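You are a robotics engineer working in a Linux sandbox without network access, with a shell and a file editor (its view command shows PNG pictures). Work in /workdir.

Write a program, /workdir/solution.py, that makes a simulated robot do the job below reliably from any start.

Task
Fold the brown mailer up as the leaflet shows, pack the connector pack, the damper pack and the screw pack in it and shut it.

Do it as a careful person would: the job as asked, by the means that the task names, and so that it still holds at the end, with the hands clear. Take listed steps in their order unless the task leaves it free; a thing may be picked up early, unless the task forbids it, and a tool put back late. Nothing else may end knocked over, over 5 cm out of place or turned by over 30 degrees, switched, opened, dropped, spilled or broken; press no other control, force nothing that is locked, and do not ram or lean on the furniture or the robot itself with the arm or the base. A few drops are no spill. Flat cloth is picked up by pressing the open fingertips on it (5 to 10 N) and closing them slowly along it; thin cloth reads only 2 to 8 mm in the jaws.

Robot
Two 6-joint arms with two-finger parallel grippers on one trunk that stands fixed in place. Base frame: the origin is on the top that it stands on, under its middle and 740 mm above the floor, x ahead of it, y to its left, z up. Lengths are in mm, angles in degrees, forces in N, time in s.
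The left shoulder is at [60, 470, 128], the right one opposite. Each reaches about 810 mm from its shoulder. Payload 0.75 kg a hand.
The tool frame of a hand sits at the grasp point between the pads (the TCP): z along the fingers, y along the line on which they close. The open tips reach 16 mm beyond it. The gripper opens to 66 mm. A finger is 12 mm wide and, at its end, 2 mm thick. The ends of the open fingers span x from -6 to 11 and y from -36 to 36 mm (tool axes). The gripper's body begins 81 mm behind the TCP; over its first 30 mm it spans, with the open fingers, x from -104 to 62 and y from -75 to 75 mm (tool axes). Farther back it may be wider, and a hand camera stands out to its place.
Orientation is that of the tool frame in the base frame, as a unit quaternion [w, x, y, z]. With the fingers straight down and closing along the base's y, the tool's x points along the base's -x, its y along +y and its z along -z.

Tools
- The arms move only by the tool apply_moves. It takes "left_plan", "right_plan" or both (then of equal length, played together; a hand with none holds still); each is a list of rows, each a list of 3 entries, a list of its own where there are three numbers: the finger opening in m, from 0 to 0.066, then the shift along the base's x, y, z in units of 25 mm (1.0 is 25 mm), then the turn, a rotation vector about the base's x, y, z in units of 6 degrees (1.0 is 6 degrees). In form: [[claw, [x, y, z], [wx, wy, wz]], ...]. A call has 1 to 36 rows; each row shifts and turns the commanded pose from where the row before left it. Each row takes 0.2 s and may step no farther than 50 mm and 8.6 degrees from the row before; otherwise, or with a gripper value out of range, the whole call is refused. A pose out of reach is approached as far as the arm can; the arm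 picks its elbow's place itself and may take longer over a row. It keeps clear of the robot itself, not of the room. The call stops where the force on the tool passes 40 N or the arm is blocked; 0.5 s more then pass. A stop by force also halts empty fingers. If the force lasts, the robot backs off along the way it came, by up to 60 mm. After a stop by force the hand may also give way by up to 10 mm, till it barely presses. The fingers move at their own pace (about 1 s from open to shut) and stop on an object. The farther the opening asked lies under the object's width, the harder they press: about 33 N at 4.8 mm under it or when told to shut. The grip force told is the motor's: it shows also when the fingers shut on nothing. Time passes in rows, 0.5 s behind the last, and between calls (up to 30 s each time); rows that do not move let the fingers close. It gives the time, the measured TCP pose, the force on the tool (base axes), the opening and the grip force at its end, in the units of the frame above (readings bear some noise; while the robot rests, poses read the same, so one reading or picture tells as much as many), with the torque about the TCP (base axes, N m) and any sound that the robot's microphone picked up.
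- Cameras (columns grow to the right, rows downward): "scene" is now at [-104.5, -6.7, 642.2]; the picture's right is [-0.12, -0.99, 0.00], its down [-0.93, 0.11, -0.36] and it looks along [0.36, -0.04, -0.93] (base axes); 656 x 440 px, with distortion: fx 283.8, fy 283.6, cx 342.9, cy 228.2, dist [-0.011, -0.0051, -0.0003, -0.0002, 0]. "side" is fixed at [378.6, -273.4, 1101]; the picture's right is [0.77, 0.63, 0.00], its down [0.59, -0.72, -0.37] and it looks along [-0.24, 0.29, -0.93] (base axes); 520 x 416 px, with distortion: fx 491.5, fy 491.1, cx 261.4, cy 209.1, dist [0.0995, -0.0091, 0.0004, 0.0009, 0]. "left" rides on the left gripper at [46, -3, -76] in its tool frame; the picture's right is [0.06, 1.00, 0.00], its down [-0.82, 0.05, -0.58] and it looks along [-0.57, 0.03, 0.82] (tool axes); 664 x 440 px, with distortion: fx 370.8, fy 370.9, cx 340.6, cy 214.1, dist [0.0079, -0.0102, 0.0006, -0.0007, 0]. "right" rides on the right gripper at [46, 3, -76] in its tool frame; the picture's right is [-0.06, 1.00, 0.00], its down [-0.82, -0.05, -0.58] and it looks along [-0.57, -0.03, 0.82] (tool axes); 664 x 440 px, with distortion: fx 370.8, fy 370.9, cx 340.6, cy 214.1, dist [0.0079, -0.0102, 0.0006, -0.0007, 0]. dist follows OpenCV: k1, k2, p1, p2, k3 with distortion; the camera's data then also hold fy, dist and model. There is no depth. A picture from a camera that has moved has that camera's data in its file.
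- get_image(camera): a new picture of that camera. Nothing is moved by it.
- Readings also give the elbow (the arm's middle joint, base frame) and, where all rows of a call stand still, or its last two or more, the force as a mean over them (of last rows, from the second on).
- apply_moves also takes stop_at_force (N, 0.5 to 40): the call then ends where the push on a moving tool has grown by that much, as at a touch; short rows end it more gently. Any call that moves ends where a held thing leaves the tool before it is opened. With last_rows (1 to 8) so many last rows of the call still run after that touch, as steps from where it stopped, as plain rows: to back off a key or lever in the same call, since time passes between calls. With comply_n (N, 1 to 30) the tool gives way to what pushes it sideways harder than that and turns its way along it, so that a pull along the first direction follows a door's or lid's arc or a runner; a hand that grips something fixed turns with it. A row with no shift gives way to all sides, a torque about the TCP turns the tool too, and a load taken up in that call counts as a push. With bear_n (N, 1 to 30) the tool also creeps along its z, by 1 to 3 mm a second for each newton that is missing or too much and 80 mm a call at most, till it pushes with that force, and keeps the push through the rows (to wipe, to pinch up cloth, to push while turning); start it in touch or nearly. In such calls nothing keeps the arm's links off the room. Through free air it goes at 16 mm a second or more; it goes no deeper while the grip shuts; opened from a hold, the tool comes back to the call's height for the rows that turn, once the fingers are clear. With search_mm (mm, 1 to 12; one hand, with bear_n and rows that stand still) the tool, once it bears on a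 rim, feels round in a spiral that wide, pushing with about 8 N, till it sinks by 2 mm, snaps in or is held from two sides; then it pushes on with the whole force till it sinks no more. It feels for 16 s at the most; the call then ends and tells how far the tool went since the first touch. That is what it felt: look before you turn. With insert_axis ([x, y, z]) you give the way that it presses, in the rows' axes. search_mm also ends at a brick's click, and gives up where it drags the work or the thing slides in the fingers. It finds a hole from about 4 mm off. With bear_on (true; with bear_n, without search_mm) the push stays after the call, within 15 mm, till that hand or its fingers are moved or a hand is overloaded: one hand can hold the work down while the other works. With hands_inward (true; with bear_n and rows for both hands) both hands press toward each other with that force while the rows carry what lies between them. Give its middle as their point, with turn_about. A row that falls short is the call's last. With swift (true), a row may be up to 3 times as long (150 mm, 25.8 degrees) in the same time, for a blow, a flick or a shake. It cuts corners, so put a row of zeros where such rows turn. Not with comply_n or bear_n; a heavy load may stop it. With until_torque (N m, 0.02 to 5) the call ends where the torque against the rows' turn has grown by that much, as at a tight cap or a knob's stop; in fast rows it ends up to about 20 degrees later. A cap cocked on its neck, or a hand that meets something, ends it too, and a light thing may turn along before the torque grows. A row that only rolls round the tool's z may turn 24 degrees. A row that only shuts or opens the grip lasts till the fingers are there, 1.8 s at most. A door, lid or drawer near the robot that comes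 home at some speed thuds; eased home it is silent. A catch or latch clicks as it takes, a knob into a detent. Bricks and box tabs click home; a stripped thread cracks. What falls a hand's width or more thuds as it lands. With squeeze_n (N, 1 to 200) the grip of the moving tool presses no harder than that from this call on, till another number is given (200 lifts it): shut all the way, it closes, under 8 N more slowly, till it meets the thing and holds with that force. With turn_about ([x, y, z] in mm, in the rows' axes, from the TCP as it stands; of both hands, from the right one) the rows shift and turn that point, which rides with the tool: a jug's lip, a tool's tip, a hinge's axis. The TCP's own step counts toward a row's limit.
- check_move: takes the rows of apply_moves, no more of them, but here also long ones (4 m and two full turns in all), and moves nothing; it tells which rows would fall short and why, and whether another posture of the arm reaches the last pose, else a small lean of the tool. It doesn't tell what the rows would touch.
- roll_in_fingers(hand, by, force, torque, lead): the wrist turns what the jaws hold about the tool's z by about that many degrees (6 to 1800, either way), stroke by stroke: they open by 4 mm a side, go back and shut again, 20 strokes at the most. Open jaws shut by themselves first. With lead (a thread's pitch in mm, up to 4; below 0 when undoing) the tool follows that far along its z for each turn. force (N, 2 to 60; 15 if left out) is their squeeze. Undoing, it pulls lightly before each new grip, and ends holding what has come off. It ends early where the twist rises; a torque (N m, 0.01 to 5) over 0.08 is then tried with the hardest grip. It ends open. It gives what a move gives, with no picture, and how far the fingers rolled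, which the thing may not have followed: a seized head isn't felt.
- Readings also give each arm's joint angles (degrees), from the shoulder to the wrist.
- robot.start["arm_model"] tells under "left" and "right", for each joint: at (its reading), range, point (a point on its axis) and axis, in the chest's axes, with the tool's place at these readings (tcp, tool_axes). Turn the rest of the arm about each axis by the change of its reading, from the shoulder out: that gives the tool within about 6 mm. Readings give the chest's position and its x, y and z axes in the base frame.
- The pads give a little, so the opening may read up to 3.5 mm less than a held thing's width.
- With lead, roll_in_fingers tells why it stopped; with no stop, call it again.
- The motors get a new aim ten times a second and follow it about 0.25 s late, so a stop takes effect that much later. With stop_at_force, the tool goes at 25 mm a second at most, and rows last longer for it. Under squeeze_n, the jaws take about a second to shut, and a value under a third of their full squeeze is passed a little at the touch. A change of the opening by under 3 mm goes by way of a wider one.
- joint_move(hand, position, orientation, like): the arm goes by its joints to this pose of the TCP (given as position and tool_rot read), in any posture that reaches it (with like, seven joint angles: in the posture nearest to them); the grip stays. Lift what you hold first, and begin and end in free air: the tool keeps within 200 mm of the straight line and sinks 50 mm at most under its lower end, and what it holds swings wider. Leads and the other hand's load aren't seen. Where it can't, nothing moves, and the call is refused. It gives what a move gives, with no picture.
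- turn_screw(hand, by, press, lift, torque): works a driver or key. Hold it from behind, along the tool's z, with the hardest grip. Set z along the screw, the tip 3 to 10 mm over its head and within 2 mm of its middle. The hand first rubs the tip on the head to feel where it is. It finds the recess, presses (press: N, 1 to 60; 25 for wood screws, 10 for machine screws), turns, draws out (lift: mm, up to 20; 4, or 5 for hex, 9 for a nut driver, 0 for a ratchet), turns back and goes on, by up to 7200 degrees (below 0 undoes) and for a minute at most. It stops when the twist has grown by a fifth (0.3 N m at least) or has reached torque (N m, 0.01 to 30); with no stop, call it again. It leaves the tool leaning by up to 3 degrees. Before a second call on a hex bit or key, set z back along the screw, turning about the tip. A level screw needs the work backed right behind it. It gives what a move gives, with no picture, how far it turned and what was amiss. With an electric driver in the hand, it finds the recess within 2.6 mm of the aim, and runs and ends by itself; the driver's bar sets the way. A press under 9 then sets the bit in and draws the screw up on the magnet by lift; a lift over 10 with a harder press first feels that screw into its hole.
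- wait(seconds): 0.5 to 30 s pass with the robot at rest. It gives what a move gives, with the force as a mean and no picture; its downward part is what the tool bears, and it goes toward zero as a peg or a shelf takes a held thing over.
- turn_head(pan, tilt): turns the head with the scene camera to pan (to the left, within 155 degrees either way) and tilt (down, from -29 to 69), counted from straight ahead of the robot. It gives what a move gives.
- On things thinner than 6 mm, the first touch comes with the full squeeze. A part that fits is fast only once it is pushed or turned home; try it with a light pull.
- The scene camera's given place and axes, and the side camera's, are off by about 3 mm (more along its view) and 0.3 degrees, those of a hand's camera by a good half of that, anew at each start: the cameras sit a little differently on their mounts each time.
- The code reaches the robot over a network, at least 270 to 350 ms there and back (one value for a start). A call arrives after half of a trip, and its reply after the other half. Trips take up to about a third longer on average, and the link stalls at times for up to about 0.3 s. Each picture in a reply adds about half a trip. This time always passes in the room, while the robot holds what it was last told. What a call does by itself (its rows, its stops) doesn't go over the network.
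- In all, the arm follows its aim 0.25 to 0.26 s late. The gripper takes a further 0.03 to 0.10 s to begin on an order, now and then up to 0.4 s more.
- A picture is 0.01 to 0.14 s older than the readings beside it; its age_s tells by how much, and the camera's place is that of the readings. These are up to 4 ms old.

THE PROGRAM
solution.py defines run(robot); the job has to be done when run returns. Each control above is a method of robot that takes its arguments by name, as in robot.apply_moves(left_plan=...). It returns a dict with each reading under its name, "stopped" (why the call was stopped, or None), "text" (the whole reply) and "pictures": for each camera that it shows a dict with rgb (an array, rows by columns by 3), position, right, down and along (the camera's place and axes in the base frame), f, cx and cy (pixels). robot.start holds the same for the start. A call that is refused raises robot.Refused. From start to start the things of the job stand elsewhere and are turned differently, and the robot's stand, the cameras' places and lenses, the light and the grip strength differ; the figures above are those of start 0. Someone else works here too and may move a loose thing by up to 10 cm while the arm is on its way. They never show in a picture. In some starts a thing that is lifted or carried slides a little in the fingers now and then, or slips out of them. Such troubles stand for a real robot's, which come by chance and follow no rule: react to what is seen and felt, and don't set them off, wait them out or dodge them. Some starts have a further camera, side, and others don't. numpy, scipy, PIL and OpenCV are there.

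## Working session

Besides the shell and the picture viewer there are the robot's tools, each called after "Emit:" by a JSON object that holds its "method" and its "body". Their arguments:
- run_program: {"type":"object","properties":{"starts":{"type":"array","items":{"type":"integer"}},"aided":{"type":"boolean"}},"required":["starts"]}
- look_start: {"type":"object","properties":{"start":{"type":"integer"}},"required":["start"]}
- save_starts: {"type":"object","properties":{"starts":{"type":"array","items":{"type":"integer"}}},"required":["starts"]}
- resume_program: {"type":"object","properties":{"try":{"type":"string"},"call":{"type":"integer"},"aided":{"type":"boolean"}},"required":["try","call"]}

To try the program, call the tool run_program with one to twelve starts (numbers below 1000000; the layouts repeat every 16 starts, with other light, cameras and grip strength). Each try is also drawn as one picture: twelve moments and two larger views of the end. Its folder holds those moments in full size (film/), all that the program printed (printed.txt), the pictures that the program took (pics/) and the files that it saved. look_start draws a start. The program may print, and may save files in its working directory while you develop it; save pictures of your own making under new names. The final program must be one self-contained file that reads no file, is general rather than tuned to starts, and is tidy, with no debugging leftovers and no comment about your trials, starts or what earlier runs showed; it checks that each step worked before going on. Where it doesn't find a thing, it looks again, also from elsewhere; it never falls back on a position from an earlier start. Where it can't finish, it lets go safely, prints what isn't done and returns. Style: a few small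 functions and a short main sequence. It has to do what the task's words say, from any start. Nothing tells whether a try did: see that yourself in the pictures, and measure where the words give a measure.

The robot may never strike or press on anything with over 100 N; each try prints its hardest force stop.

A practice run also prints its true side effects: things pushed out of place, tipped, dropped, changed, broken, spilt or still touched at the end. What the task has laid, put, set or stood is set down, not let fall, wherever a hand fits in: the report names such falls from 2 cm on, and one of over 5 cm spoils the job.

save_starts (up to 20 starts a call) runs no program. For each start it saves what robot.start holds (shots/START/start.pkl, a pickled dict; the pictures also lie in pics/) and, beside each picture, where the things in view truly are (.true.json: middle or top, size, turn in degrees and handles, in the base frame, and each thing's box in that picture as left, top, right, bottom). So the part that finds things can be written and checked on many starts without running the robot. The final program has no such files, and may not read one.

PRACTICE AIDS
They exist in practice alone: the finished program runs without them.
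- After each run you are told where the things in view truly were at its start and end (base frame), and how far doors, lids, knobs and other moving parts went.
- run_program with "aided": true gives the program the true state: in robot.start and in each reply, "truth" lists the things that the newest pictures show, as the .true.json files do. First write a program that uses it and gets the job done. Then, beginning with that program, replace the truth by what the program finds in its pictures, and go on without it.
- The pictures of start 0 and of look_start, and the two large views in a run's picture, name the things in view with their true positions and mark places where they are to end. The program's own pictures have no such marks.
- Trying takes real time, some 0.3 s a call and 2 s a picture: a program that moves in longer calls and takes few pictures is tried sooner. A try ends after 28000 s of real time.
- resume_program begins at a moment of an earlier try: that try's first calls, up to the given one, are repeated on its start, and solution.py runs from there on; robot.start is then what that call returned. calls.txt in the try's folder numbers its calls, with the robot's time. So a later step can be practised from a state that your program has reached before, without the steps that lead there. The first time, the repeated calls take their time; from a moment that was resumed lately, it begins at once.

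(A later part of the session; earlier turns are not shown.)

View /workdir/m0.png

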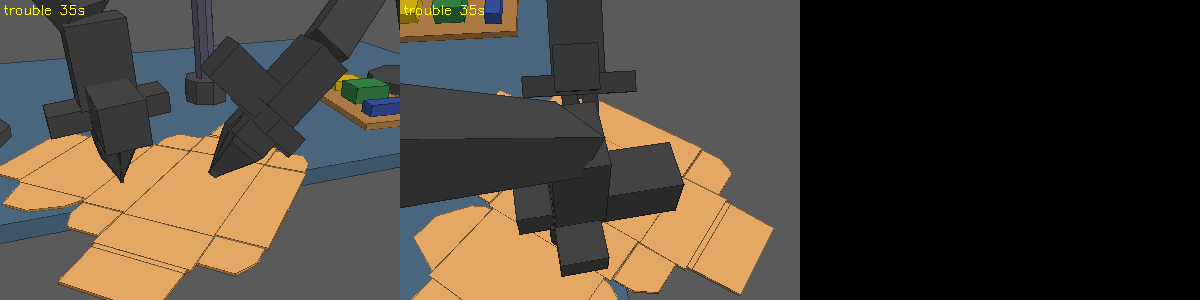

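```bash
cd /workdir; ls; ls dev runs; cat dev/lib.py
```

```text
dev
m0.png
m1.png
pics
runs
shots
solution.py
start0
dev:
blank_med.npy
cv0.py
e1.py
e2.py
e3.py
e4.py
e5.py
e6.py
e7.py
hist.pkl
lib.py
lib0.py
loc.py
log.txt
mont.py
show.sh
sim.py
steps.py
t1.py
t2.py
vis.py

runs:
002_start6
003_start6
004_start6
005_start6
006_start9
007_start6
008_start6
009_start6
010_start6
011_start6
012_start6
013_start6
014_start22
014_start27
014_start7
import numpy as np, cv2, pickle
from scipy.spatial.transform import Rotation as Rot
np.set_printoptions(precision=1, suppress=True, linewidth=200)
_log = open('log.txt', 'w')
def log(*a): print(*a, file=_log, flush=True)
L, R = 1, -1
NAME = {L: 'left', R: 'right'}
TIP = np.array([4., 0, 16])
def vec(*v): return np.array(v, float)
def cos(a): return np.cos(np.radians(a))
def sin(a): return np.sin(np.radians(a))
def turn(a): return Rot.from_euler('z', a, degrees=True)
def attitude(p): return Rot.from_euler('ZYZ', [p[3], 90 + p[4], p[5]], degrees=True)
class Trouble(Exception): pass
class Frame:
    def __init__(s, x, y, yaw): s.o, s.yaw = vec(x, y, 0), yaw
    def world(s, *p): return s.o + turn(s.yaw).apply(p)
    def local(s, p): return turn(-s.yaw).apply(p - s.o)
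    def pose(s, h, x, y, z, back=0, pitch=90, roll=0, gap=0):
        return np.r_[s.world(x, h * y, z), s.yaw - h * (90 + back), pitch, -h * roll, gap]
TT = {}
def tr(r):
    for t in r.get('truth', []):
        n = t['name'].replace('brown mailer ', '').replace('left', 'R').replace('right', 'L')
        TT[''.join(w[0] for w in n.split()) if ' ' in n else n] = t
def true_box(): m = TT['bm']; return Frame(m['centre'][0], m['centre'][1], (m['yaw'] - 90 + 60) % 180 - 60)
_shown = {}
def state(full=False):
    if 'bm' not in TT: return ''
    m = TT['bm']; now = {n: round(t['now']) for n, t in sorted(TT.items()) if 'now' in t}; now['box'] = '%.0f,%.0f,%.0f/%.0f/%.0f' % (*m['centre'], m['yaw'] - 90, m['tilt'])
    out = ' '.join('%s=%s' % (n, v) for n, v in now.items() if v != (0 if full else _shown.get(n, 0))); _shown.update(now); return out
def shoulder(h): return vec(60, 470 * h, 128)
def forward(h, q):
    fore = Rot.from_euler('ZY', [q[0], q[1] + q[2]], degrees=True)
    tool = fore * Rot.from_euler('ZYZ', q[3:], degrees=True)
    elbow = shoulder(h) + Rot.from_euler('ZY', q[:2], degrees=True).apply([60, 0, 300])
    return elbow + fore.apply([0, 0, 300]) + tool.apply([0, 0, 199.7]), tool
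def joints(h, tcp, tool):
    wrist = tcp - tool.apply([0, 0, 199.7]) - shoulder(h)
    span, upper = min(np.linalg.norm(wrist), 605), np.hypot(60, 300)
    waist = np.arctan2(wrist[1], wrist[0])
    lean = np.arctan2(np.hypot(*wrist[:2]), wrist[2]) - np.arccos((upper ** 2 + span ** 2 - 300 ** 2) / (2 * upper * span))
    bend = np.arccos((span ** 2 - upper ** 2 - 300 ** 2) / (600 * upper))
    crank = np.arctan2(60, 300)
    hand = (Rot.from_euler('ZY', [waist, lean + bend]).inv() * tool).as_euler('ZYZ')
    return np.degrees(np.r_[waist, lean - crank, bend + crank, hand])
def with_offsets(h, tcp, tool, offsets):
    q = joints(h, tcp, tool); moved, turned = forward(h, q + offsets)
    return tcp + moved - forward(h, q)[0], turned
class Arms:
    def __init__(s, robot):
        s.robot = robot; s.now = robot.start if 'left_position' in robot.start else robot.wait(seconds=.5); tr(s.now)
        s.offsets = {h: np.zeros(6) for h in NAME}; s.trim = {h: np.zeros(3) for h in NAME}
        s.sent = {h: s.reading(h) for h in NAME}
        s.goal = {h: np.r_[s.tip(h), -90 * h, 90, -90 * h, s.gap(h)] for h in NAME}
    def reading(s, h): return vec(*s.now[NAME[h] + '_position']), Rot.from_quat(np.roll(s.now[NAME[h] + '_tool_rot'], -1))
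    def pose(s, h): return with_offsets(h, *s.reading(h), s.offsets[h])
    def tip(s, h): tcp, tool = s.pose(h); return tcp + tool.apply(TIP)
    def gap(s, h): return s.now[NAME[h] + '_finger_gap']
    def force(s, h): return vec(*s.now[NAME[h] + '_wrist_force'])
    def command(s, h, p):
        tool = attitude(p)
        return with_offsets(h, p[:3] + s.trim[h] - tool.apply(TIP), tool, -s.offsets[h])
    def move(s, paths, step=40, rest=0, **kw):
        paths = {h: np.atleast_2d(p) for h, p in paths.items()}; rows = {h: [] for h in paths}; low = {}
        for k in range(max(map(len, paths.values()))):
            ends = {h: p[min(k, len(p) - 1)] for h, p in paths.items()}; n = 1
            for h, end in ends.items():
                way = [attitude(p) for p in np.linspace(s.goal[h], end, 7)]
                swing = 6 * max(np.degrees((b * a.inv()).magnitude()) for a, b in zip(way, way[1:]))
                n = max(n, int(np.ceil(swing / 7.8)), int(np.ceil(np.linalg.norm(end[:3] - s.goal[h][:3]) / step)))
            for h, end in ends.items():
                for p in np.linspace(s.goal[h], end, n + 1)[1:]:
                    (tcp, tool), (tcp0, tool0) = s.command(h, p), s.sent[h]; q = joints(h, tcp, tool)
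                    if q[4] < 14 or abs(q[3]) > 165 or abs(q[5]) > 165 or q[1] > 67 or q[2] > 168 or q[2] < 30: low[h] = q
                    rows[h].append([float(np.clip(p[6], 0, 66)) / 1000, ((tcp - tcp0) / 25).tolist(), ((tool * tool0.inv()).as_rotvec(degrees=True) / 6).tolist()])
                    s.sent[h], s.goal[h] = (tcp, tool), p
        for r in rows.values(): r += [[r[-1][0], [0, 0, 0], [0, 0, 0]]] * rest
        if low: log('   !! joints', low)
        for i in range(0, len(r), 36):
            s.now = s.robot.apply_moves(**{NAME[h] + '_plan': r[i:i + 36] for h, r in rows.items()}, **kw); tr(s.now)
            extra = [l for l in s.now['text'].split('\n') if not l.startswith(('clock', 'left_', 'right_', 'chest', 'head', 'left joints', 'right joints'))]
            if extra: log('   !!', ' | '.join(extra)[:400])
            cut = s.now['stopped'] or 'out of reach' in s.now['text']
            if cut: break
        B = true_box() if 'bm' in TT else Frame(0, 0, 0); f = lambda v: '(%d %d %d)' % tuple(np.round(v))
        log('%.0f' % s.now['clock'], *['%s%s e%s F%s g%.0f' % (NAME[h][0], f(B.local(s.tip(h))), f(s.tip(h) - s.goal[h][:3]), f(s.force(h)), s.gap(h)) for h in paths], '|', state())
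        if cut: raise Trouble('a move was cut short')
    def shifted(s, h, x=0, y=0, z=0, gap=None):
        p = s.goal[h] + vec(x, y, z, 0, 0, 0, 0)
        if gap is not None: p[6] = gap
        return p
    def settle(s, *hands, tol=1.5):
        for _ in range(3):
            off = {h: s.goal[h][:3] - s.tip(h) for h in hands}
            if max(abs(o).max() for o in off.values()) < tol: break
            for h, o in off.items(): s.trim[h] = np.clip(s.trim[h] + o, -18, 18)
            s.move({h: s.goal[h] for h in hands})
    def press(s, hands, force):
        for _ in range(10):
            short = {h: force - s.force(h)[2] for h in hands if s.force(h)[2] < force - 1}
            if not short: return
            s.move({h: s.shifted(h, z=-np.clip(f * .6, 1.5, 5)) for h, f in short.items()})
        raise Trouble('no touch')
    def snap(s, label='', **kw):
        if hasattr(s.robot, 'snap'): s.robot.snap(label, **kw)
        elif SNAP: tr(s.robot.get_image(camera=SNAP))
SNAP = 'side'
```

```bash
cd /workdir; cat dev/sim.py; cat dev/loc.py; cat dev/steps.py
```

```text
"""Own rough model of the robot and the mailer, for planning."""
import numpy as np, mujoco, cv2, time
from scipy.spatial.transform import Rotation as Rot
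from scipy.spatial import ConvexHull
np.set_printoptions(precision=1, suppress=True, linewidth=200)
A = lambda *v: np.array(v, float)
S = lambda v: ' '.join('%.6g' % x for x in np.ravel(v))
def rect(x0, x1, y0, y1): return [(x0, y0), (x1, y0), (x1, y1), (x0, y1)]
def panels():
    P = {'base': (None, (0, 0), None, 0, rect(-59.2, 59.2, -98.2, 98.2)),
         'front wall': ('base', (59.2, 0), (0, -1, 0), 190, rect(59.2, 121.5, -95, 95)),
         'back wall': ('base', (-59.2, 0), (0, 1, 0), 190, rect(-122, -59.2, -95, 95)),
         'lid': ('back wall', (-122, 0), (0, 1, 0), 174, rect(-235, -122, -87, 87)),
         'tuck flap': ('lid', (-235, 0), (0, 1, 0), 162, [(-235, -81), (-235, 81), (-272, 81), (-285, 75), (-291, 62), (-291, -62), (-285, -75), (-272, -81)])}
    for n, s in (('left', -1), ('right', 1)):
        M = lambda pts: [(x, y * s) for x, y in pts]
        ear = [(61.1, 97), (119, 97), (118, 124), (104, 149), (61.1, 149)]
        P[n + ' front ear'] = ('front wall', (90, 95 * s), (s, 0, 0), 58, M(ear))
        P[n + ' back ear'] = ('back wall', (-90, 95 * s), (s, 0, 0), 58, M([(-x, y) for x, y in ear]))
        P[n + ' outer wall'] = ('base', (0, 98.2 * s), (s, 0, 0), 118, M(rect(-60, 60, 98.2, 161.4)))
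        P[n + ' wall top'] = (n + ' outer wall', (0, 161.4 * s), (s, 0, 0), 112, M(rect(-56, 56, 161.4, 168.2)))
        P[n + ' inner wall'] = (n + ' wall top', (0, 168.2 * s), (s, 0, 0), 112, M([(-56, 168.2), (56, 168.2), (53, 228.5), (-53, 228.5)]))
        P[n + ' lid wing'] = ('lid', (-180, 87 * s), (s, 0, 0), 104, M([(-125, 87), (-126, 97), (-135, 113), (-172, 140), (-210, 140), (-229, 87)]))
    return P
def boxv(x0, x1, y0, y1, z0, z1): return np.array([(x, y, z) for x in (x0, x1) for y in (y0, y1) for z in (z0, z1)], float)
FINGER = np.array([(x, y, 16) for x in (-2, 10) for y in (0, 1.8)] + [(x, y, 0) for x in (-6, 13) for y in (0.2, 7)] + [(x, y, -39) for x in (-20, 27) for y in (4, 25)] + [(x, y, z) for x in (-24, 30) for y in (6, 26) for z in (-49, -78)], float)
HAND = {'rail': boxv(-20, 26, -75, 75, -105, -78), 'lump': boxv(-104, -20, -26, 26, -135, -82), 'cam': boxv(26, 62, -20, 20, -104, -72), 'motor': boxv(-25, 25, -35, 35, -205, -105)}
PACKS = {'screw pack': ((60, 40, 20), (.85, .7, .1)), 'connector pack': ((70, 52, 32), (.1, .4, .15)), 'damper pack': ((90, 28, 22), (.1, .2, .5))}
def ik(h, p, R, q0=None):
    w = p - R.apply([0, 0, 199.7]) - A(60, 470 if h == 'left' else -470, 128)
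    az = np.arctan2(w[1], w[0]); r = np.hypot(w[0], w[1]); d = np.linalg.norm(w)
    if d > 605: return None, 'far'
    up = np.arctan2(r, w[2]) - np.arccos((305.9**2 + d * d - 300**2) / (2 * 305.9 * d))
    el = np.pi - np.arccos((305.9**2 + 300**2 - d * d) / (2 * 305.9 * 300))
    a, b, c = (Rot.from_euler('ZY', [az, up + el]).inv() * R).as_euler('ZYZ')
    wr = lambda x: (x + np.pi) % (2 * np.pi) - np.pi
    o = np.arctan2(60, 300); best = None
    for v in (A(a, b, c), A(wr(a + np.pi), -b, wr(c + np.pi))):
        if q0 is not None: v = q0[3:] + wr(v - q0[3:])
        q = np.r_[az, up - o, el + o, v]
        if best is None or (q0 is not None and abs(q - q0).sum() < abs(best - q0).sum()): best = q
    D = np.degrees(best)
    bad = (D < A(-175, -104, 2, -175, -105, -175)) | (D > A(175, 70, 178, 175, 126, 175))
    return best, ('limit %s' % D if bad.any() else None)
class Refused(Exception): pass
class Sim:
    Refused = Refused
    def __init__(s, box=(165, -93, -15), board=(127, 284, 85), edge=335, angles={}, seed=0, err=0., mu=.6, plast=.48, out=print):
        s.rng = np.random.default_rng(seed); s.out = out; s.plast = plast
        s.shapes = {}; assets = []
        def geom(name, v, rgb, extra='', box=False):
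            v = np.asarray(v, float); s.shapes[name] = (v, rgb)
            if box: return '<geom name="%s" type="box" pos="%s" size="%s" %s/>' % (name, S((v.min(0) + v.max(0)) / 2000), S(np.ptp(v, axis=0) / 2000), extra)
            assets.append('<mesh name="%s" vertex="%s"/>' % (name, S(v / 1000)))
            return '<geom name="%s" type="mesh" mesh="%s" %s/>' % (name, name, extra)
        s.P = P = panels()
        def panel(n):
            par, o, ax, L, pts = P[n]; v = np.array([(x - o[0], y - o[1], z) for x, y in pts for z in (-1.5, 1.5)])
            isbox = len(pts) == 4 and 'inner' not in n
            g = geom(n, v, (.75, .55, .33), 'density="165" friction="%g .002 .0001"' % mu, isbox) + ''.join(panel(c) for c in P if P[c][0] == n)
            if par is None: return '<body name="base" pos="%s" euler="0 0 %g"><freejoint/>%s</body>' % (S(A(box[0], box[1], 1.5) / 1000), np.radians(box[2]), g)
            return '<body name="%s" pos="%s"><joint name="%s" axis="%s" armature="2e-5" damping="%g" frictionloss="%g" solreffriction=".004 1" solimpfriction=".999 .9999 .001"/>%s</body>' % (n, S(A(o[0] - P[par][1][0], o[1] - P[par][1][1], 0) / 1000), n, S(ax), L * 1e-4, L * 1e-4, g)
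        W = panel('base') + geom('table', boxv(-450, edge, -640, 640, -25, 0), (.3, .42, .52), 'friction=".5"', True)
        ring = lambda r, z, c=(0, 0): [(c[0] + r * np.cos(a), c[1] + r * np.sin(a), z) for a in np.arange(8) * np.pi / 4]
        W += geom('foot', ring(42, 5) + ring(42, 50), (.3, .3, .3)) + geom('pole', ring(20, 50) + ring(20, 560, (-95, 0)), (.35, .35, .42))
        W += '<body name="parts board" pos="%s" euler="0 0 %g"><freejoint/>%s</body>' % (S(A(board[0], board[1], 6) / 1000), np.radians(board[2]), geom('parts board', boxv(-70, 70, -120, 120, -6, 6), (.7, .5, .28), 'mass=".25"', True))
        for i, (n, (sz, col)) in enumerate(PACKS.items()):
            a = np.radians(board[2]); c = A(board[0] + (i - 1) * 79 * np.sin(a), board[1] - (i - 1) * 79 * np.cos(a), 12 + sz[2] / 2); e = A(*sz) / 2
            W += '<body name="%s" pos="%s" euler="0 0 %g"><freejoint/>%s</body>' % (n, S(c / 1000), a, geom(n, boxv(-e[0], e[0], -e[1], e[1], -e[2], e[2]), col, 'mass=".05"', True))
        act = ''; dark = (.16, .16, .16); eq = ''
        for h, y in (('left', 470), ('right', -470)):
            W += geom(h + ' plate', ring(100, 0, (60, y)) + ring(100, 20, (60, y)), dark)
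            ct = 'contype="%d" conaffinity="%d" mass=".15" friction="1 .005 .0001"' % ((2, 5) if h == 'left' else (4, 3))
            J = lambda i, ax, d, ar, f: '<joint name="%s%d" axis="%s" damping="%g" armature="%g" frictionloss="%g"/>' % (h, i, ax, d, ar, f)
            B = lambda n, p: '<body name="%s %s" pos="%s" gravcomp="1">' % (h, n, p)
            G = lambda n, v, box=True, e='': geom(h + ' ' + n, v, dark, ct + e, box)
            W += B('b1', S([.06, y / 1000, .128])) + J(0, '0 0 1', 5.76, .1, .3) + J(1, '0 1 0', 20, .395, 2) + G('upper', boxv(-20, 20, -45, 45, 0, 320))
            W += B('b2', '.06 0 .3') + J(2, '0 1 0', 18.5, .383, 1.15) + J(3, '0 0 1', 4, .14, .25) + G('fore', boxv(-20, 20, -28, 28, 0, 290))
            W += B('b3', '0 0 .3') + J(4, '0 1 0', 4, .02, .25) + J(5, '0 0 1', .9, .01, .1) + '<inertial pos="0 0 .1" mass=".1" diaginertia="1e-4 1e-4 1e-4"/>' + B('tool', '0 0 .1997')
            W += ''.join(G(n, v) for n, v in HAND.items())
            for k, sg in enumerate((1, -1)):
                W += B('f%d' % k, '0 0 0') + '<joint name="%sf%d" type="slide" axis="0 %d 0" armature=".25" damping="60"/>' % (h, k, sg) + G('finger%d' % k, FINGER * A(1, sg, 1), False, ' condim="4"') + '</body>'
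            W += '</body>' * 4
            eq += '<joint joint1="%sf0" joint2="%sf1" solref=".004 1"/>' % (h, h)
            act += ''.join('<position joint="%s%d" kp="%g"/>' % (h, i, k) for i, k in enumerate((55, 265, 227, 50, 50, 10.4))) + '<position joint="%sf0" kp="27500" forcerange="-66 66"/>' % h
        xml = '<mujoco><compiler angle="radian"/><option timestep=".002" cone="elliptic" impratio="10" integrator="implicitfast"/><default><geom solref=".005 1" solimp=".97 .995 .001"/></default><asset>%s</asset><worldbody>%s</worldbody><equality>%s</equality><actuator>%s</actuator></mujoco>' % (''.join(assets), W, eq, act)
        s.m = m = mujoco.MjModel.from_xml_string(xml); s.d = d = mujoco.MjData(m)
        s.names = [n for n in P if n != 'base']
        s.cj = np.array([m.joint(n).id for n in s.names]); s.cq = m.jnt_qposadr[s.cj]
        s.My = np.array([P[n][3] * 7e-4 for n in s.names]); s.rest = np.zeros(len(s.cj)); s.el = np.full(len(s.cj), 8.); s.locked = set()
        for n, a in angles.items():
            i = s.names.index(n); d.qpos[s.cq[i]] = np.radians(a); s.rest[i] = a * .87; s.el[i] = 8 + abs(s.rest[i]) * (1 / plast - 1)
        s.H = {}
        for k, (h, p) in enumerate((('left', A(315, 483, 230)), ('right', A(395, -469, 203)))):
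            R = Rot.from_euler('y', 180, degrees=True); q = ik(h, p, R)[0]; a = m.joint(h + '0').qposadr[0]
            bias = np.radians(s.rng.normal(size=6) * A(.25, .25, .3, 1, .8, 2)) * err
            d.qpos[a:a + 6] = q + bias; d.qpos[a + 6:a + 8] = .033; d.ctrl[7 * k:7 * k + 7] = np.r_[q + bias, .033]
            s.H[h] = dict(p=p, R=R, q=q, g=.066, a=a, v=m.joint(h + '0').dofadr[0], c=7 * k, bias=bias)
        s.faces = {}
        for n, (v, rgb) in s.shapes.items():
            hull = ConvexHull(v); F = []
            for e in np.unique(np.round(hull.equations, 4), axis=0):
                p = v[abs(v @ e[:3] + e[3]) < .12]; c = p.mean(0); u = p[0] - c; w = np.cross(e[:3], u)
                F.append((p[np.argsort(np.arctan2((p - c) @ w, (p - c) @ u))], e[:3]))
            s.faces[n] = F
        s.film = []; s.hits = {}; s.sounds = []; s.head = (0, 63)
        s.run(.3); s.start = s.reply()
    def crease(s):
        th = np.degrees(s.d.qpos[s.cq]); x = th - s.rest
        flow = np.sign(x) * np.maximum(abs(x) - np.where(x * s.rest >= 0, 8 + abs(s.rest) * (1 / s.plast - 1), 8 + .25 * abs(s.rest)), 0) * s.plast
        s.rest += flow; s.el = np.maximum(s.el, 8 + abs(s.rest) * (1 / s.plast - 1))
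        k = s.My / np.radians(s.el); ref = np.radians(s.rest)
        for side in ('left', 'right'):
            i = s.names.index(side + ' outer wall')
            if side not in s.locked and th[i + 1] + th[i + 2] > 160:
                b = s.d.body('base'); w = s.d.body(side + ' inner wall'); sg = 1 if side == 'right' else -1
                e = b.xmat.reshape(3, 3).T @ (w.xpos + w.xmat.reshape(3, 3) @ A(0, sg * .0628, 0) - b.xpos) * 1000
                if abs(e[1]) > 89.5 and e[2] < 2: s.locked.add(side); s.sounds.append('click')
            if side in s.locked: k[i:i + 3] = 2; ref[i:i + 3] = np.pi / 2
        s.m.jnt_stiffness[s.cj] = k; s.m.qpos_spring[s.cq] = ref
    def run(s, T):
        m, d = s.m, s.d; f = np.zeros(6)
        for i in range(int(round(T / .02))):
            for H in s.H.values():
                c = H['c']; d.ctrl[c:c + 6] += (H['q'] + H['bias'] - d.ctrl[c:c + 6]) * .17
                d.ctrl[c + 6] += np.clip((H['g'] / 2 if H['g'] > 0 else -.0024) - d.ctrl[c + 6], -.0007, .0007)
            s.crease(); mujoco.mj_step(m, d, 10)
        for i in range(d.ncon):
            g = d.contact.geom[i]
            if max(m.geom_contype[g]) > 1 or any(m.geom(j).name in ('foot', 'pole') for j in g):
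                mujoco.mj_contactForce(m, d, i, f); k = tuple(sorted((m.geom(j).name for j in g), key=lambda n: -m.geom(n).contype[0]))
                s.hits[k] = max(s.hits.get(k, 0), f[0])
    def read(s, h):
        H = s.H[h]; q = s.d.qpos[H['a']:H['a'] + 6] - H['bias']
        R1 = Rot.from_euler('ZY', q[:2]); R2 = Rot.from_euler('ZY', [q[0], q[1] + q[2]]); R = R2 * Rot.from_euler('ZYZ', q[3:])
        return A(60, 470 if h == 'left' else -470, 128) + R1.apply([60, 0, 300]) + R2.apply([0, 0, 300]) + R.apply([0, 0, 199.7]), R, q
    def force(s, h):
        H = s.H[h]; jp = np.zeros((3, s.m.nv)); jr = jp.copy(); mujoco.mj_jacBody(s.m, s.d, jp, jr, s.m.body(h + ' tool').id); v = slice(H['v'], H['v'] + 6)
        tau = np.clip(s.d.qfrc_actuator[v], -s.m.dof_frictionloss[v], s.m.dof_frictionloss[v]) * A(2.5, .3, .3, .3, .3, .3); mujoco.mj_rnePostConstraint(s.m, s.d)
        F = sum(s.d.cfrc_ext[s.m.body(h + ' ' + n).id, 3:] for n in ('tool', 'f0', 'f1', 'b2'))
        return F - np.linalg.lstsq(np.vstack([jp[:, v], jr[:, v]]).T, tau, rcond=.02)[0][:3] + s.rng.normal(size=3) * .4
    def truth(s):
        T = []
        for n in ['base', 'parts board'] + list(PACKS):
            b = s.d.body(n); R = b.xmat.reshape(3, 3)
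            T.append(dict(name='brown mailer' if n == 'base' else n, centre=list(np.round(b.xpos * 1000).tolist()), yaw=round(np.degrees(np.arctan2(R[1, 0], R[0, 0]))) + 90. * (n == 'base'), tilt=round(np.degrees(np.arccos(min(1, R[2, 2]))))))
        return T + [dict(name='brown mailer ' + n, now=round(float(np.degrees(a)), 1)) for n, a in zip(s.names, s.d.qpos[s.cq])]
    def reply(s, stopped=None, note=''):
        r = dict(clock=s.d.time, stopped=stopped, truth=s.truth(), pictures={})
        for h, H in s.H.items():
            p, R, q = s.read(h); r[h + '_position'] = p.tolist(); r[h + '_tool_rot'] = np.roll(R.as_quat(), 1).tolist(); r[h + '_wrist_force'] = s.force(h).tolist()
            r[h + '_finger_gap'] = round(max(0, float(s.d.qpos[H['a'] + 6]) * 2000), 1); r[h + '_joint angles'] = np.insert(np.degrees(q) * (A(-1, 1, 1, -1, 1, -1) if h == 'left' else 1), 2, 0).tolist()
        bad = ['%s/%s %.1f' % (*k, v) for k, v in s.hits.items() if v > .05 and ('finger' not in k[0] or 'finger' in k[1] or k[1] not in s.P and k[1] not in PACKS)]
        r['text'] = '\n'.join(['clock'] + [x for x in (stopped, note, 'HIT ' + ', '.join(bad) if bad else '', 'sound: a click' if s.sounds else '') if x]); s.hits = {}; s.sounds = []
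        return r
    def apply_moves(s, left_plan=None, right_plan=None, stop_at_force=None, squeeze_n=None, swift=False):
        plans = {h: p for h, p in (('left', left_plan), ('right', right_plan)) if p}; s.run(.2); stopped = None; note = ''
        N = len(next(iter(plans.values()))); F0 = {h: s.force(h) for h in plans}; k = 3 if swift else 1
        if N > 36 or any(np.linalg.norm(r[1]) > 2.001 * k or np.linalg.norm(r[2]) * 6 > (24 if np.linalg.norm(r[1]) < .01 else 8.6 * k) for p in plans.values() for r in p): raise Refused('row')
        if squeeze_n:
            for h in plans: s.m.actuator_forcerange[s.H[h]['c'] + 6, 0] = -2 * min(squeeze_n, 33)
        for i in range(N):
            st = {h: (s.H[h]['p'], s.H[h]['R']) for h in plans}
            n = max(2, int(np.ceil(max(np.linalg.norm(p[i][1]) for p in plans.values()) * 10))) if stop_at_force else 2
            for j in range(1, n + 1):
                slow = 1
                for h, p in plans.items():
                    H = s.H[h]; P = st[h][0] + A(*p[i][1]) * 25 * j / n; R = Rot.from_rotvec(A(*p[i][2]) * 6 * j / n, degrees=True) * st[h][1]
                    q, why = ik(h, P, R, H['q'])
                    if why: note = '%s row %d out of reach: %s' % (h, i, why); break
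                    slow = max(slow, abs(q - H['q']).max() / .2)
                    if slow > 3: s.hits[(h + ' wrist', 'flip')] = slow
                    H.update(p=P, R=R, q=q, g=p[i][0])
                s.run(.1 * slow)
                for h in plans:
                    F = s.force(h)
                    if np.linalg.norm(F) > 40 or stop_at_force and np.linalg.norm(plans[h][i][1]) > 0 and -(F - F0[h]) @ A(*plans[h][i][1]) / np.linalg.norm(plans[h][i][1]) > stop_at_force + 4:
                        stopped = 'force on %s %s' % (h, F)
                        if np.linalg.norm(F) > 40: p, R, q = s.read(h); s.H[h].update(p=p, R=R, q=q)
                if stopped or note: break
            if stopped or note: break
        s.run(.5); r = s.reply(stopped, note); s.run(.16); return r
    def wait(s, seconds): s.run(seconds + .3); return s.reply()
    def turn_head(s, pan, tilt): s.head = pan, tilt; return s.reply()
    def get_image(s, camera): return dict(pictures={camera: None}, truth=s.truth())
    def render(s, pos, right, down, along, f, w, h):
        img = np.full((h, w, 3), 90, np.uint8); Z = np.zeros((h, w), np.float32); C = np.array([right, down, along]); light = A(.3, .45, .84)
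        for n, F in s.faces.items():
            b = s.m.geom(n).bodyid[0]; R = s.d.xmat[b].reshape(3, 3); o = s.d.xpos[b] * 1000; rgb = A(*s.shapes[n][1])
            for p, nl in F:
                q = (p @ R.T + o - pos) @ C.T; nw = R @ nl; nc = C @ nw; k = q[0] @ nc
                if k >= -1e-6 or q[:, 2].max() < 20: continue
                if q[:, 2].min() < 20:
                    Q = []
                    for a, c in zip(q, np.roll(q, -1, 0)):
                        if a[2] >= 20: Q.append(a)
                        if (a[2] >= 20) != (c[2] >= 20): Q.append(a + (c - a) * (20 - a[2]) / (c[2] - a[2]))
                    q = np.array(Q)
                uv = q[:, :2] / q[:, 2:] * f + (w / 2, h / 2); x0, y0 = np.clip(uv.min(0) - 1, 0, (w, h)).astype(int); x1, y1 = np.clip(uv.max(0) + 2, 0, (w, h)).astype(int)
                if x1 <= x0 or y1 <= y0: continue
                M = np.zeros((y1 - y0, x1 - x0), np.uint8); pp = np.round((uv - (x0, y0)) * 16).astype(np.int32); cv2.fillConvexPoly(M, pp, 1, 8, 4); cv2.polylines(M, [pp], True, 2, 1, 8, 4)
                iz = (nc[0] * (np.arange(x0, x1) - w / 2)[None] / f + nc[1] * (np.arange(y0, y1) - h / 2)[:, None] / f + nc[2]) / k; iz = np.minimum(iz, 1 / q[:, 2].min())
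                ok = (M > 0) & (iz > Z[y0:y1, x0:x1]); Z[y0:y1, x0:x1][ok] = iz[ok]
                col = (rgb * (1.25 if n in s.P and nl[2] > .5 else 1) + .12 * (rgb[0] < .2)) * (.72 + .28 * nw @ light) * 255
                img[y0:y1, x0:x1][ok] = np.clip(col * np.where(M[ok] == 2, .6, 1)[:, None], 0, 255)
        return img
    def snap(s, label='', az=-20, el=25, dist=620, at=(0, 0, 55)):
        b = s.d.body('base'); c = b.xpos * 1000 + at; a, e = np.radians([az, el]); v = -A(np.cos(a) * np.cos(e), np.sin(a) * np.cos(e), np.sin(e)); r = np.cross(v, [0, 0, 1]); r /= np.linalg.norm(r)
        im = s.render(c - v * dist, r, np.cross(v, r), v, 480, 400, 300); cv2.putText(im, '%s %.0fs' % (label, s.d.time), (3, 14), 0, .45, (255, 255, 0)); s.film.append(im)
    def save(s, path='m0.png', cols=3):
        F = s.film + [np.zeros_like(s.film[0])] * (-len(s.film) % cols)
        cv2.imwrite(path, np.vstack([np.hstack(F[i:i + cols]) for i in range(0, len(F), cols)])[:, :, ::-1])
"""loc.py first last [key=value...]: run steps locally; the state before each step is cached"""
import sys, os, pickle, copy, traceback; os.chdir('/workdir/dev'); sys.path.insert(0, '.')
from sim import Sim
exec(open('lib.py').read() + open('steps.py').read())
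log = print
a, b = int(sys.argv[1]), int(sys.argv[2]); kw = eval('dict(%s)' % ','.join(sys.argv[3:])); cols = kw.pop('cols', 3)
if a == 0: sim = Sim(**kw); arms = Arms(sim)
else: arms = pickle.load(open('/tmp/st%d.pkl' % a, 'rb')); sim = arms.robot; sim.film = []; tr(arms.now)
try:
    for i in range(a, min(b + 1, len(STEPS))):
        print('==', i, getattr(STEPS[i], '__name__', ''), state(True)); STEPS[i](arms); pickle.dump(arms, open('/tmp/st%d.pkl' % (i + 1), 'wb'))
except Trouble as e: print('TROUBLE', e); sim.snap('trouble'); sim.snap('trouble', az=-100, el=50)
print('== end', state(True))
if sim.film: sim.save('/workdir/m0.png', cols)
EDGE = 335
def see(arms): return true_box()
def up(pose, z): return pose + vec(0, 0, z, 0, 0, 0, 0)

def lift_off(arms, h, z=40):
    here = np.r_[arms.tip(h)[:2], arms.goal[h][2:]]
    return [here, up(here, 12), up(here, z)]

def turn_to_edge(arms):
    box = see(arms); goal = Frame(EDGE - 46, -80, 90); pivot = goal.world(-30, 0, 0)
    pin = np.r_[box.world(-30, 0, 3), -100, 48, 0, 0]
    arms.move({L: [up(pin, 130), pin]})
    arms.press([L], 6); z = arms.goal[L][2]
    arms.move({L: np.r_[pivot[:2], z, pin[3:]]}, step=20)
    arms.move({L: arms.shifted(L, *(pivot - arms.tip(L))[:2])})
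    arms.move({L: np.r_[arms.tip(L)[:2], z - 8, pin[3:]]})
    for _ in range(5):
        left = goal.yaw - see(arms).yaw
        if abs(left) < 3: break
        pivot = arms.tip(L)
        def rim(a, z): return vec(pivot[0] + 135 * cos(a), pivot[1] + 135 * sin(a), z, 90, 85, 90, 0)
        way = np.linspace(-78 - np.clip(left, 0, 65), -78 + min(left, 0), 7)
        arms.move({R: [rim(way[0], 50), rim(way[0], 2)]})
        arms.press([R], 5)
        arms.move({R: [rim(a, arms.goal[R][2]) for a in way[1:] + 3 * np.sign(left)]}, step=25)
        arms.move({R: lift_off(arms, R)})
    arms.snap('turned', el=45, dist=800)
    arms.move({L: lift_off(arms, L, 60)})

def wall_arc(box, h, y, a, pitch, swing=0, r=50, off=3):
    """Hand h behind the wall that faces it, which stands at the angle a."""
    return box.pose(h, h * (59 + r * cos(a) + off * sin(a)), h * y, 1.5 + r * sin(a) - off * cos(a), 90 * h + swing, pitch)

def raise_front_wall(arms):
    box = see(arms); hold = box.pose(R, -30, 28, 4, -90, 45)
    def arc(a, y, swing, **kw): return wall_arc(box, L, y, a, np.interp(a, [0, 50, 90, 170], [10, 18, 30, 45]), swing, **kw)
    arms.move({R: [up(hold, 50), up(hold, 20), hold], L: [box.pose(L, 160, -85, 60, 115, 20), box.pose(L, 150, -85, -22, 115, 10), arc(0, -68, 25, r=45, off=22)]})
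    arms.press([R], 15)
    arms.move({L: [arc(a, -68, 25, r=45) for a in (15, 40, 65, 95)]}, step=14)
    arms.snap('front')
    arms.move({L: [arc(65, -68, 25, off=12), arc(45, -68, 25, off=18, r=60), arc(50, -28, 15, off=22, r=62), arc(55, -28, 10)]})
    arms.move({L: [arc(a, -28, 10) for a in (75, 95, 115, 135)]}, step=12)
    arms.snap('front')
    arms.move({L: [arc(a, -28, 10, r=47) for a in (155, 175)]}, step=12)
    arms.press([L], 13)
    arms.snap('front')

def raise_back_wall(arms):
    box = see(arms)
    def arc(a, y, swing, **kw): return wall_arc(box, R, y, a, np.interp(a, [0, 60, 100, 170], [10, 15, 25, 55]), swing, **kw)
    arms.move({R: lift_off(arms, R) + [box.pose(R, -320, 85, 50, -65, 20), box.pose(R, -315, 85, -22, -65, 10), arc(0, -64, 25, r=208, off=22)]})
    arms.move({R: [arc(a, -64, 25, r=208) for a in range(10, 101, 10)]})
    arms.snap('lid')
    arms.move({R: [arc(a, -64, 25, r=208, off=10) for a in (85, 70, 55, 40)] + [box.pose(R, -180, 28, 50, -85, 15), arc(60, -28, 0, r=52)]})
    arms.snap('under')
    arms.move({R: [arc(a, -28, 0, r=52) for a in (75, 95, 115, 130)]}, step=12)
    arms.snap('back')
    arms.move({L: [box.pose(L, x, -28, z, 100, p) for x, z, p in ((25, 30, 35), (50, 50, 25), (90, 50, 20), (190, 60, 25))]}, step=25)
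    arms.move({R: [arc(a, -28, 0, r=52) for a in (150, 172)]}, step=12)
    arms.press([R], 10)
    arms.snap('back')
    arms.move({R: [arc(a, -28, 0, r=52, off=8) for a in (150, 125, 100, 75)]}, step=20)
    arms.snap('back')

STEPS = [turn_to_edge, raise_front_wall, raise_back_wall]
```

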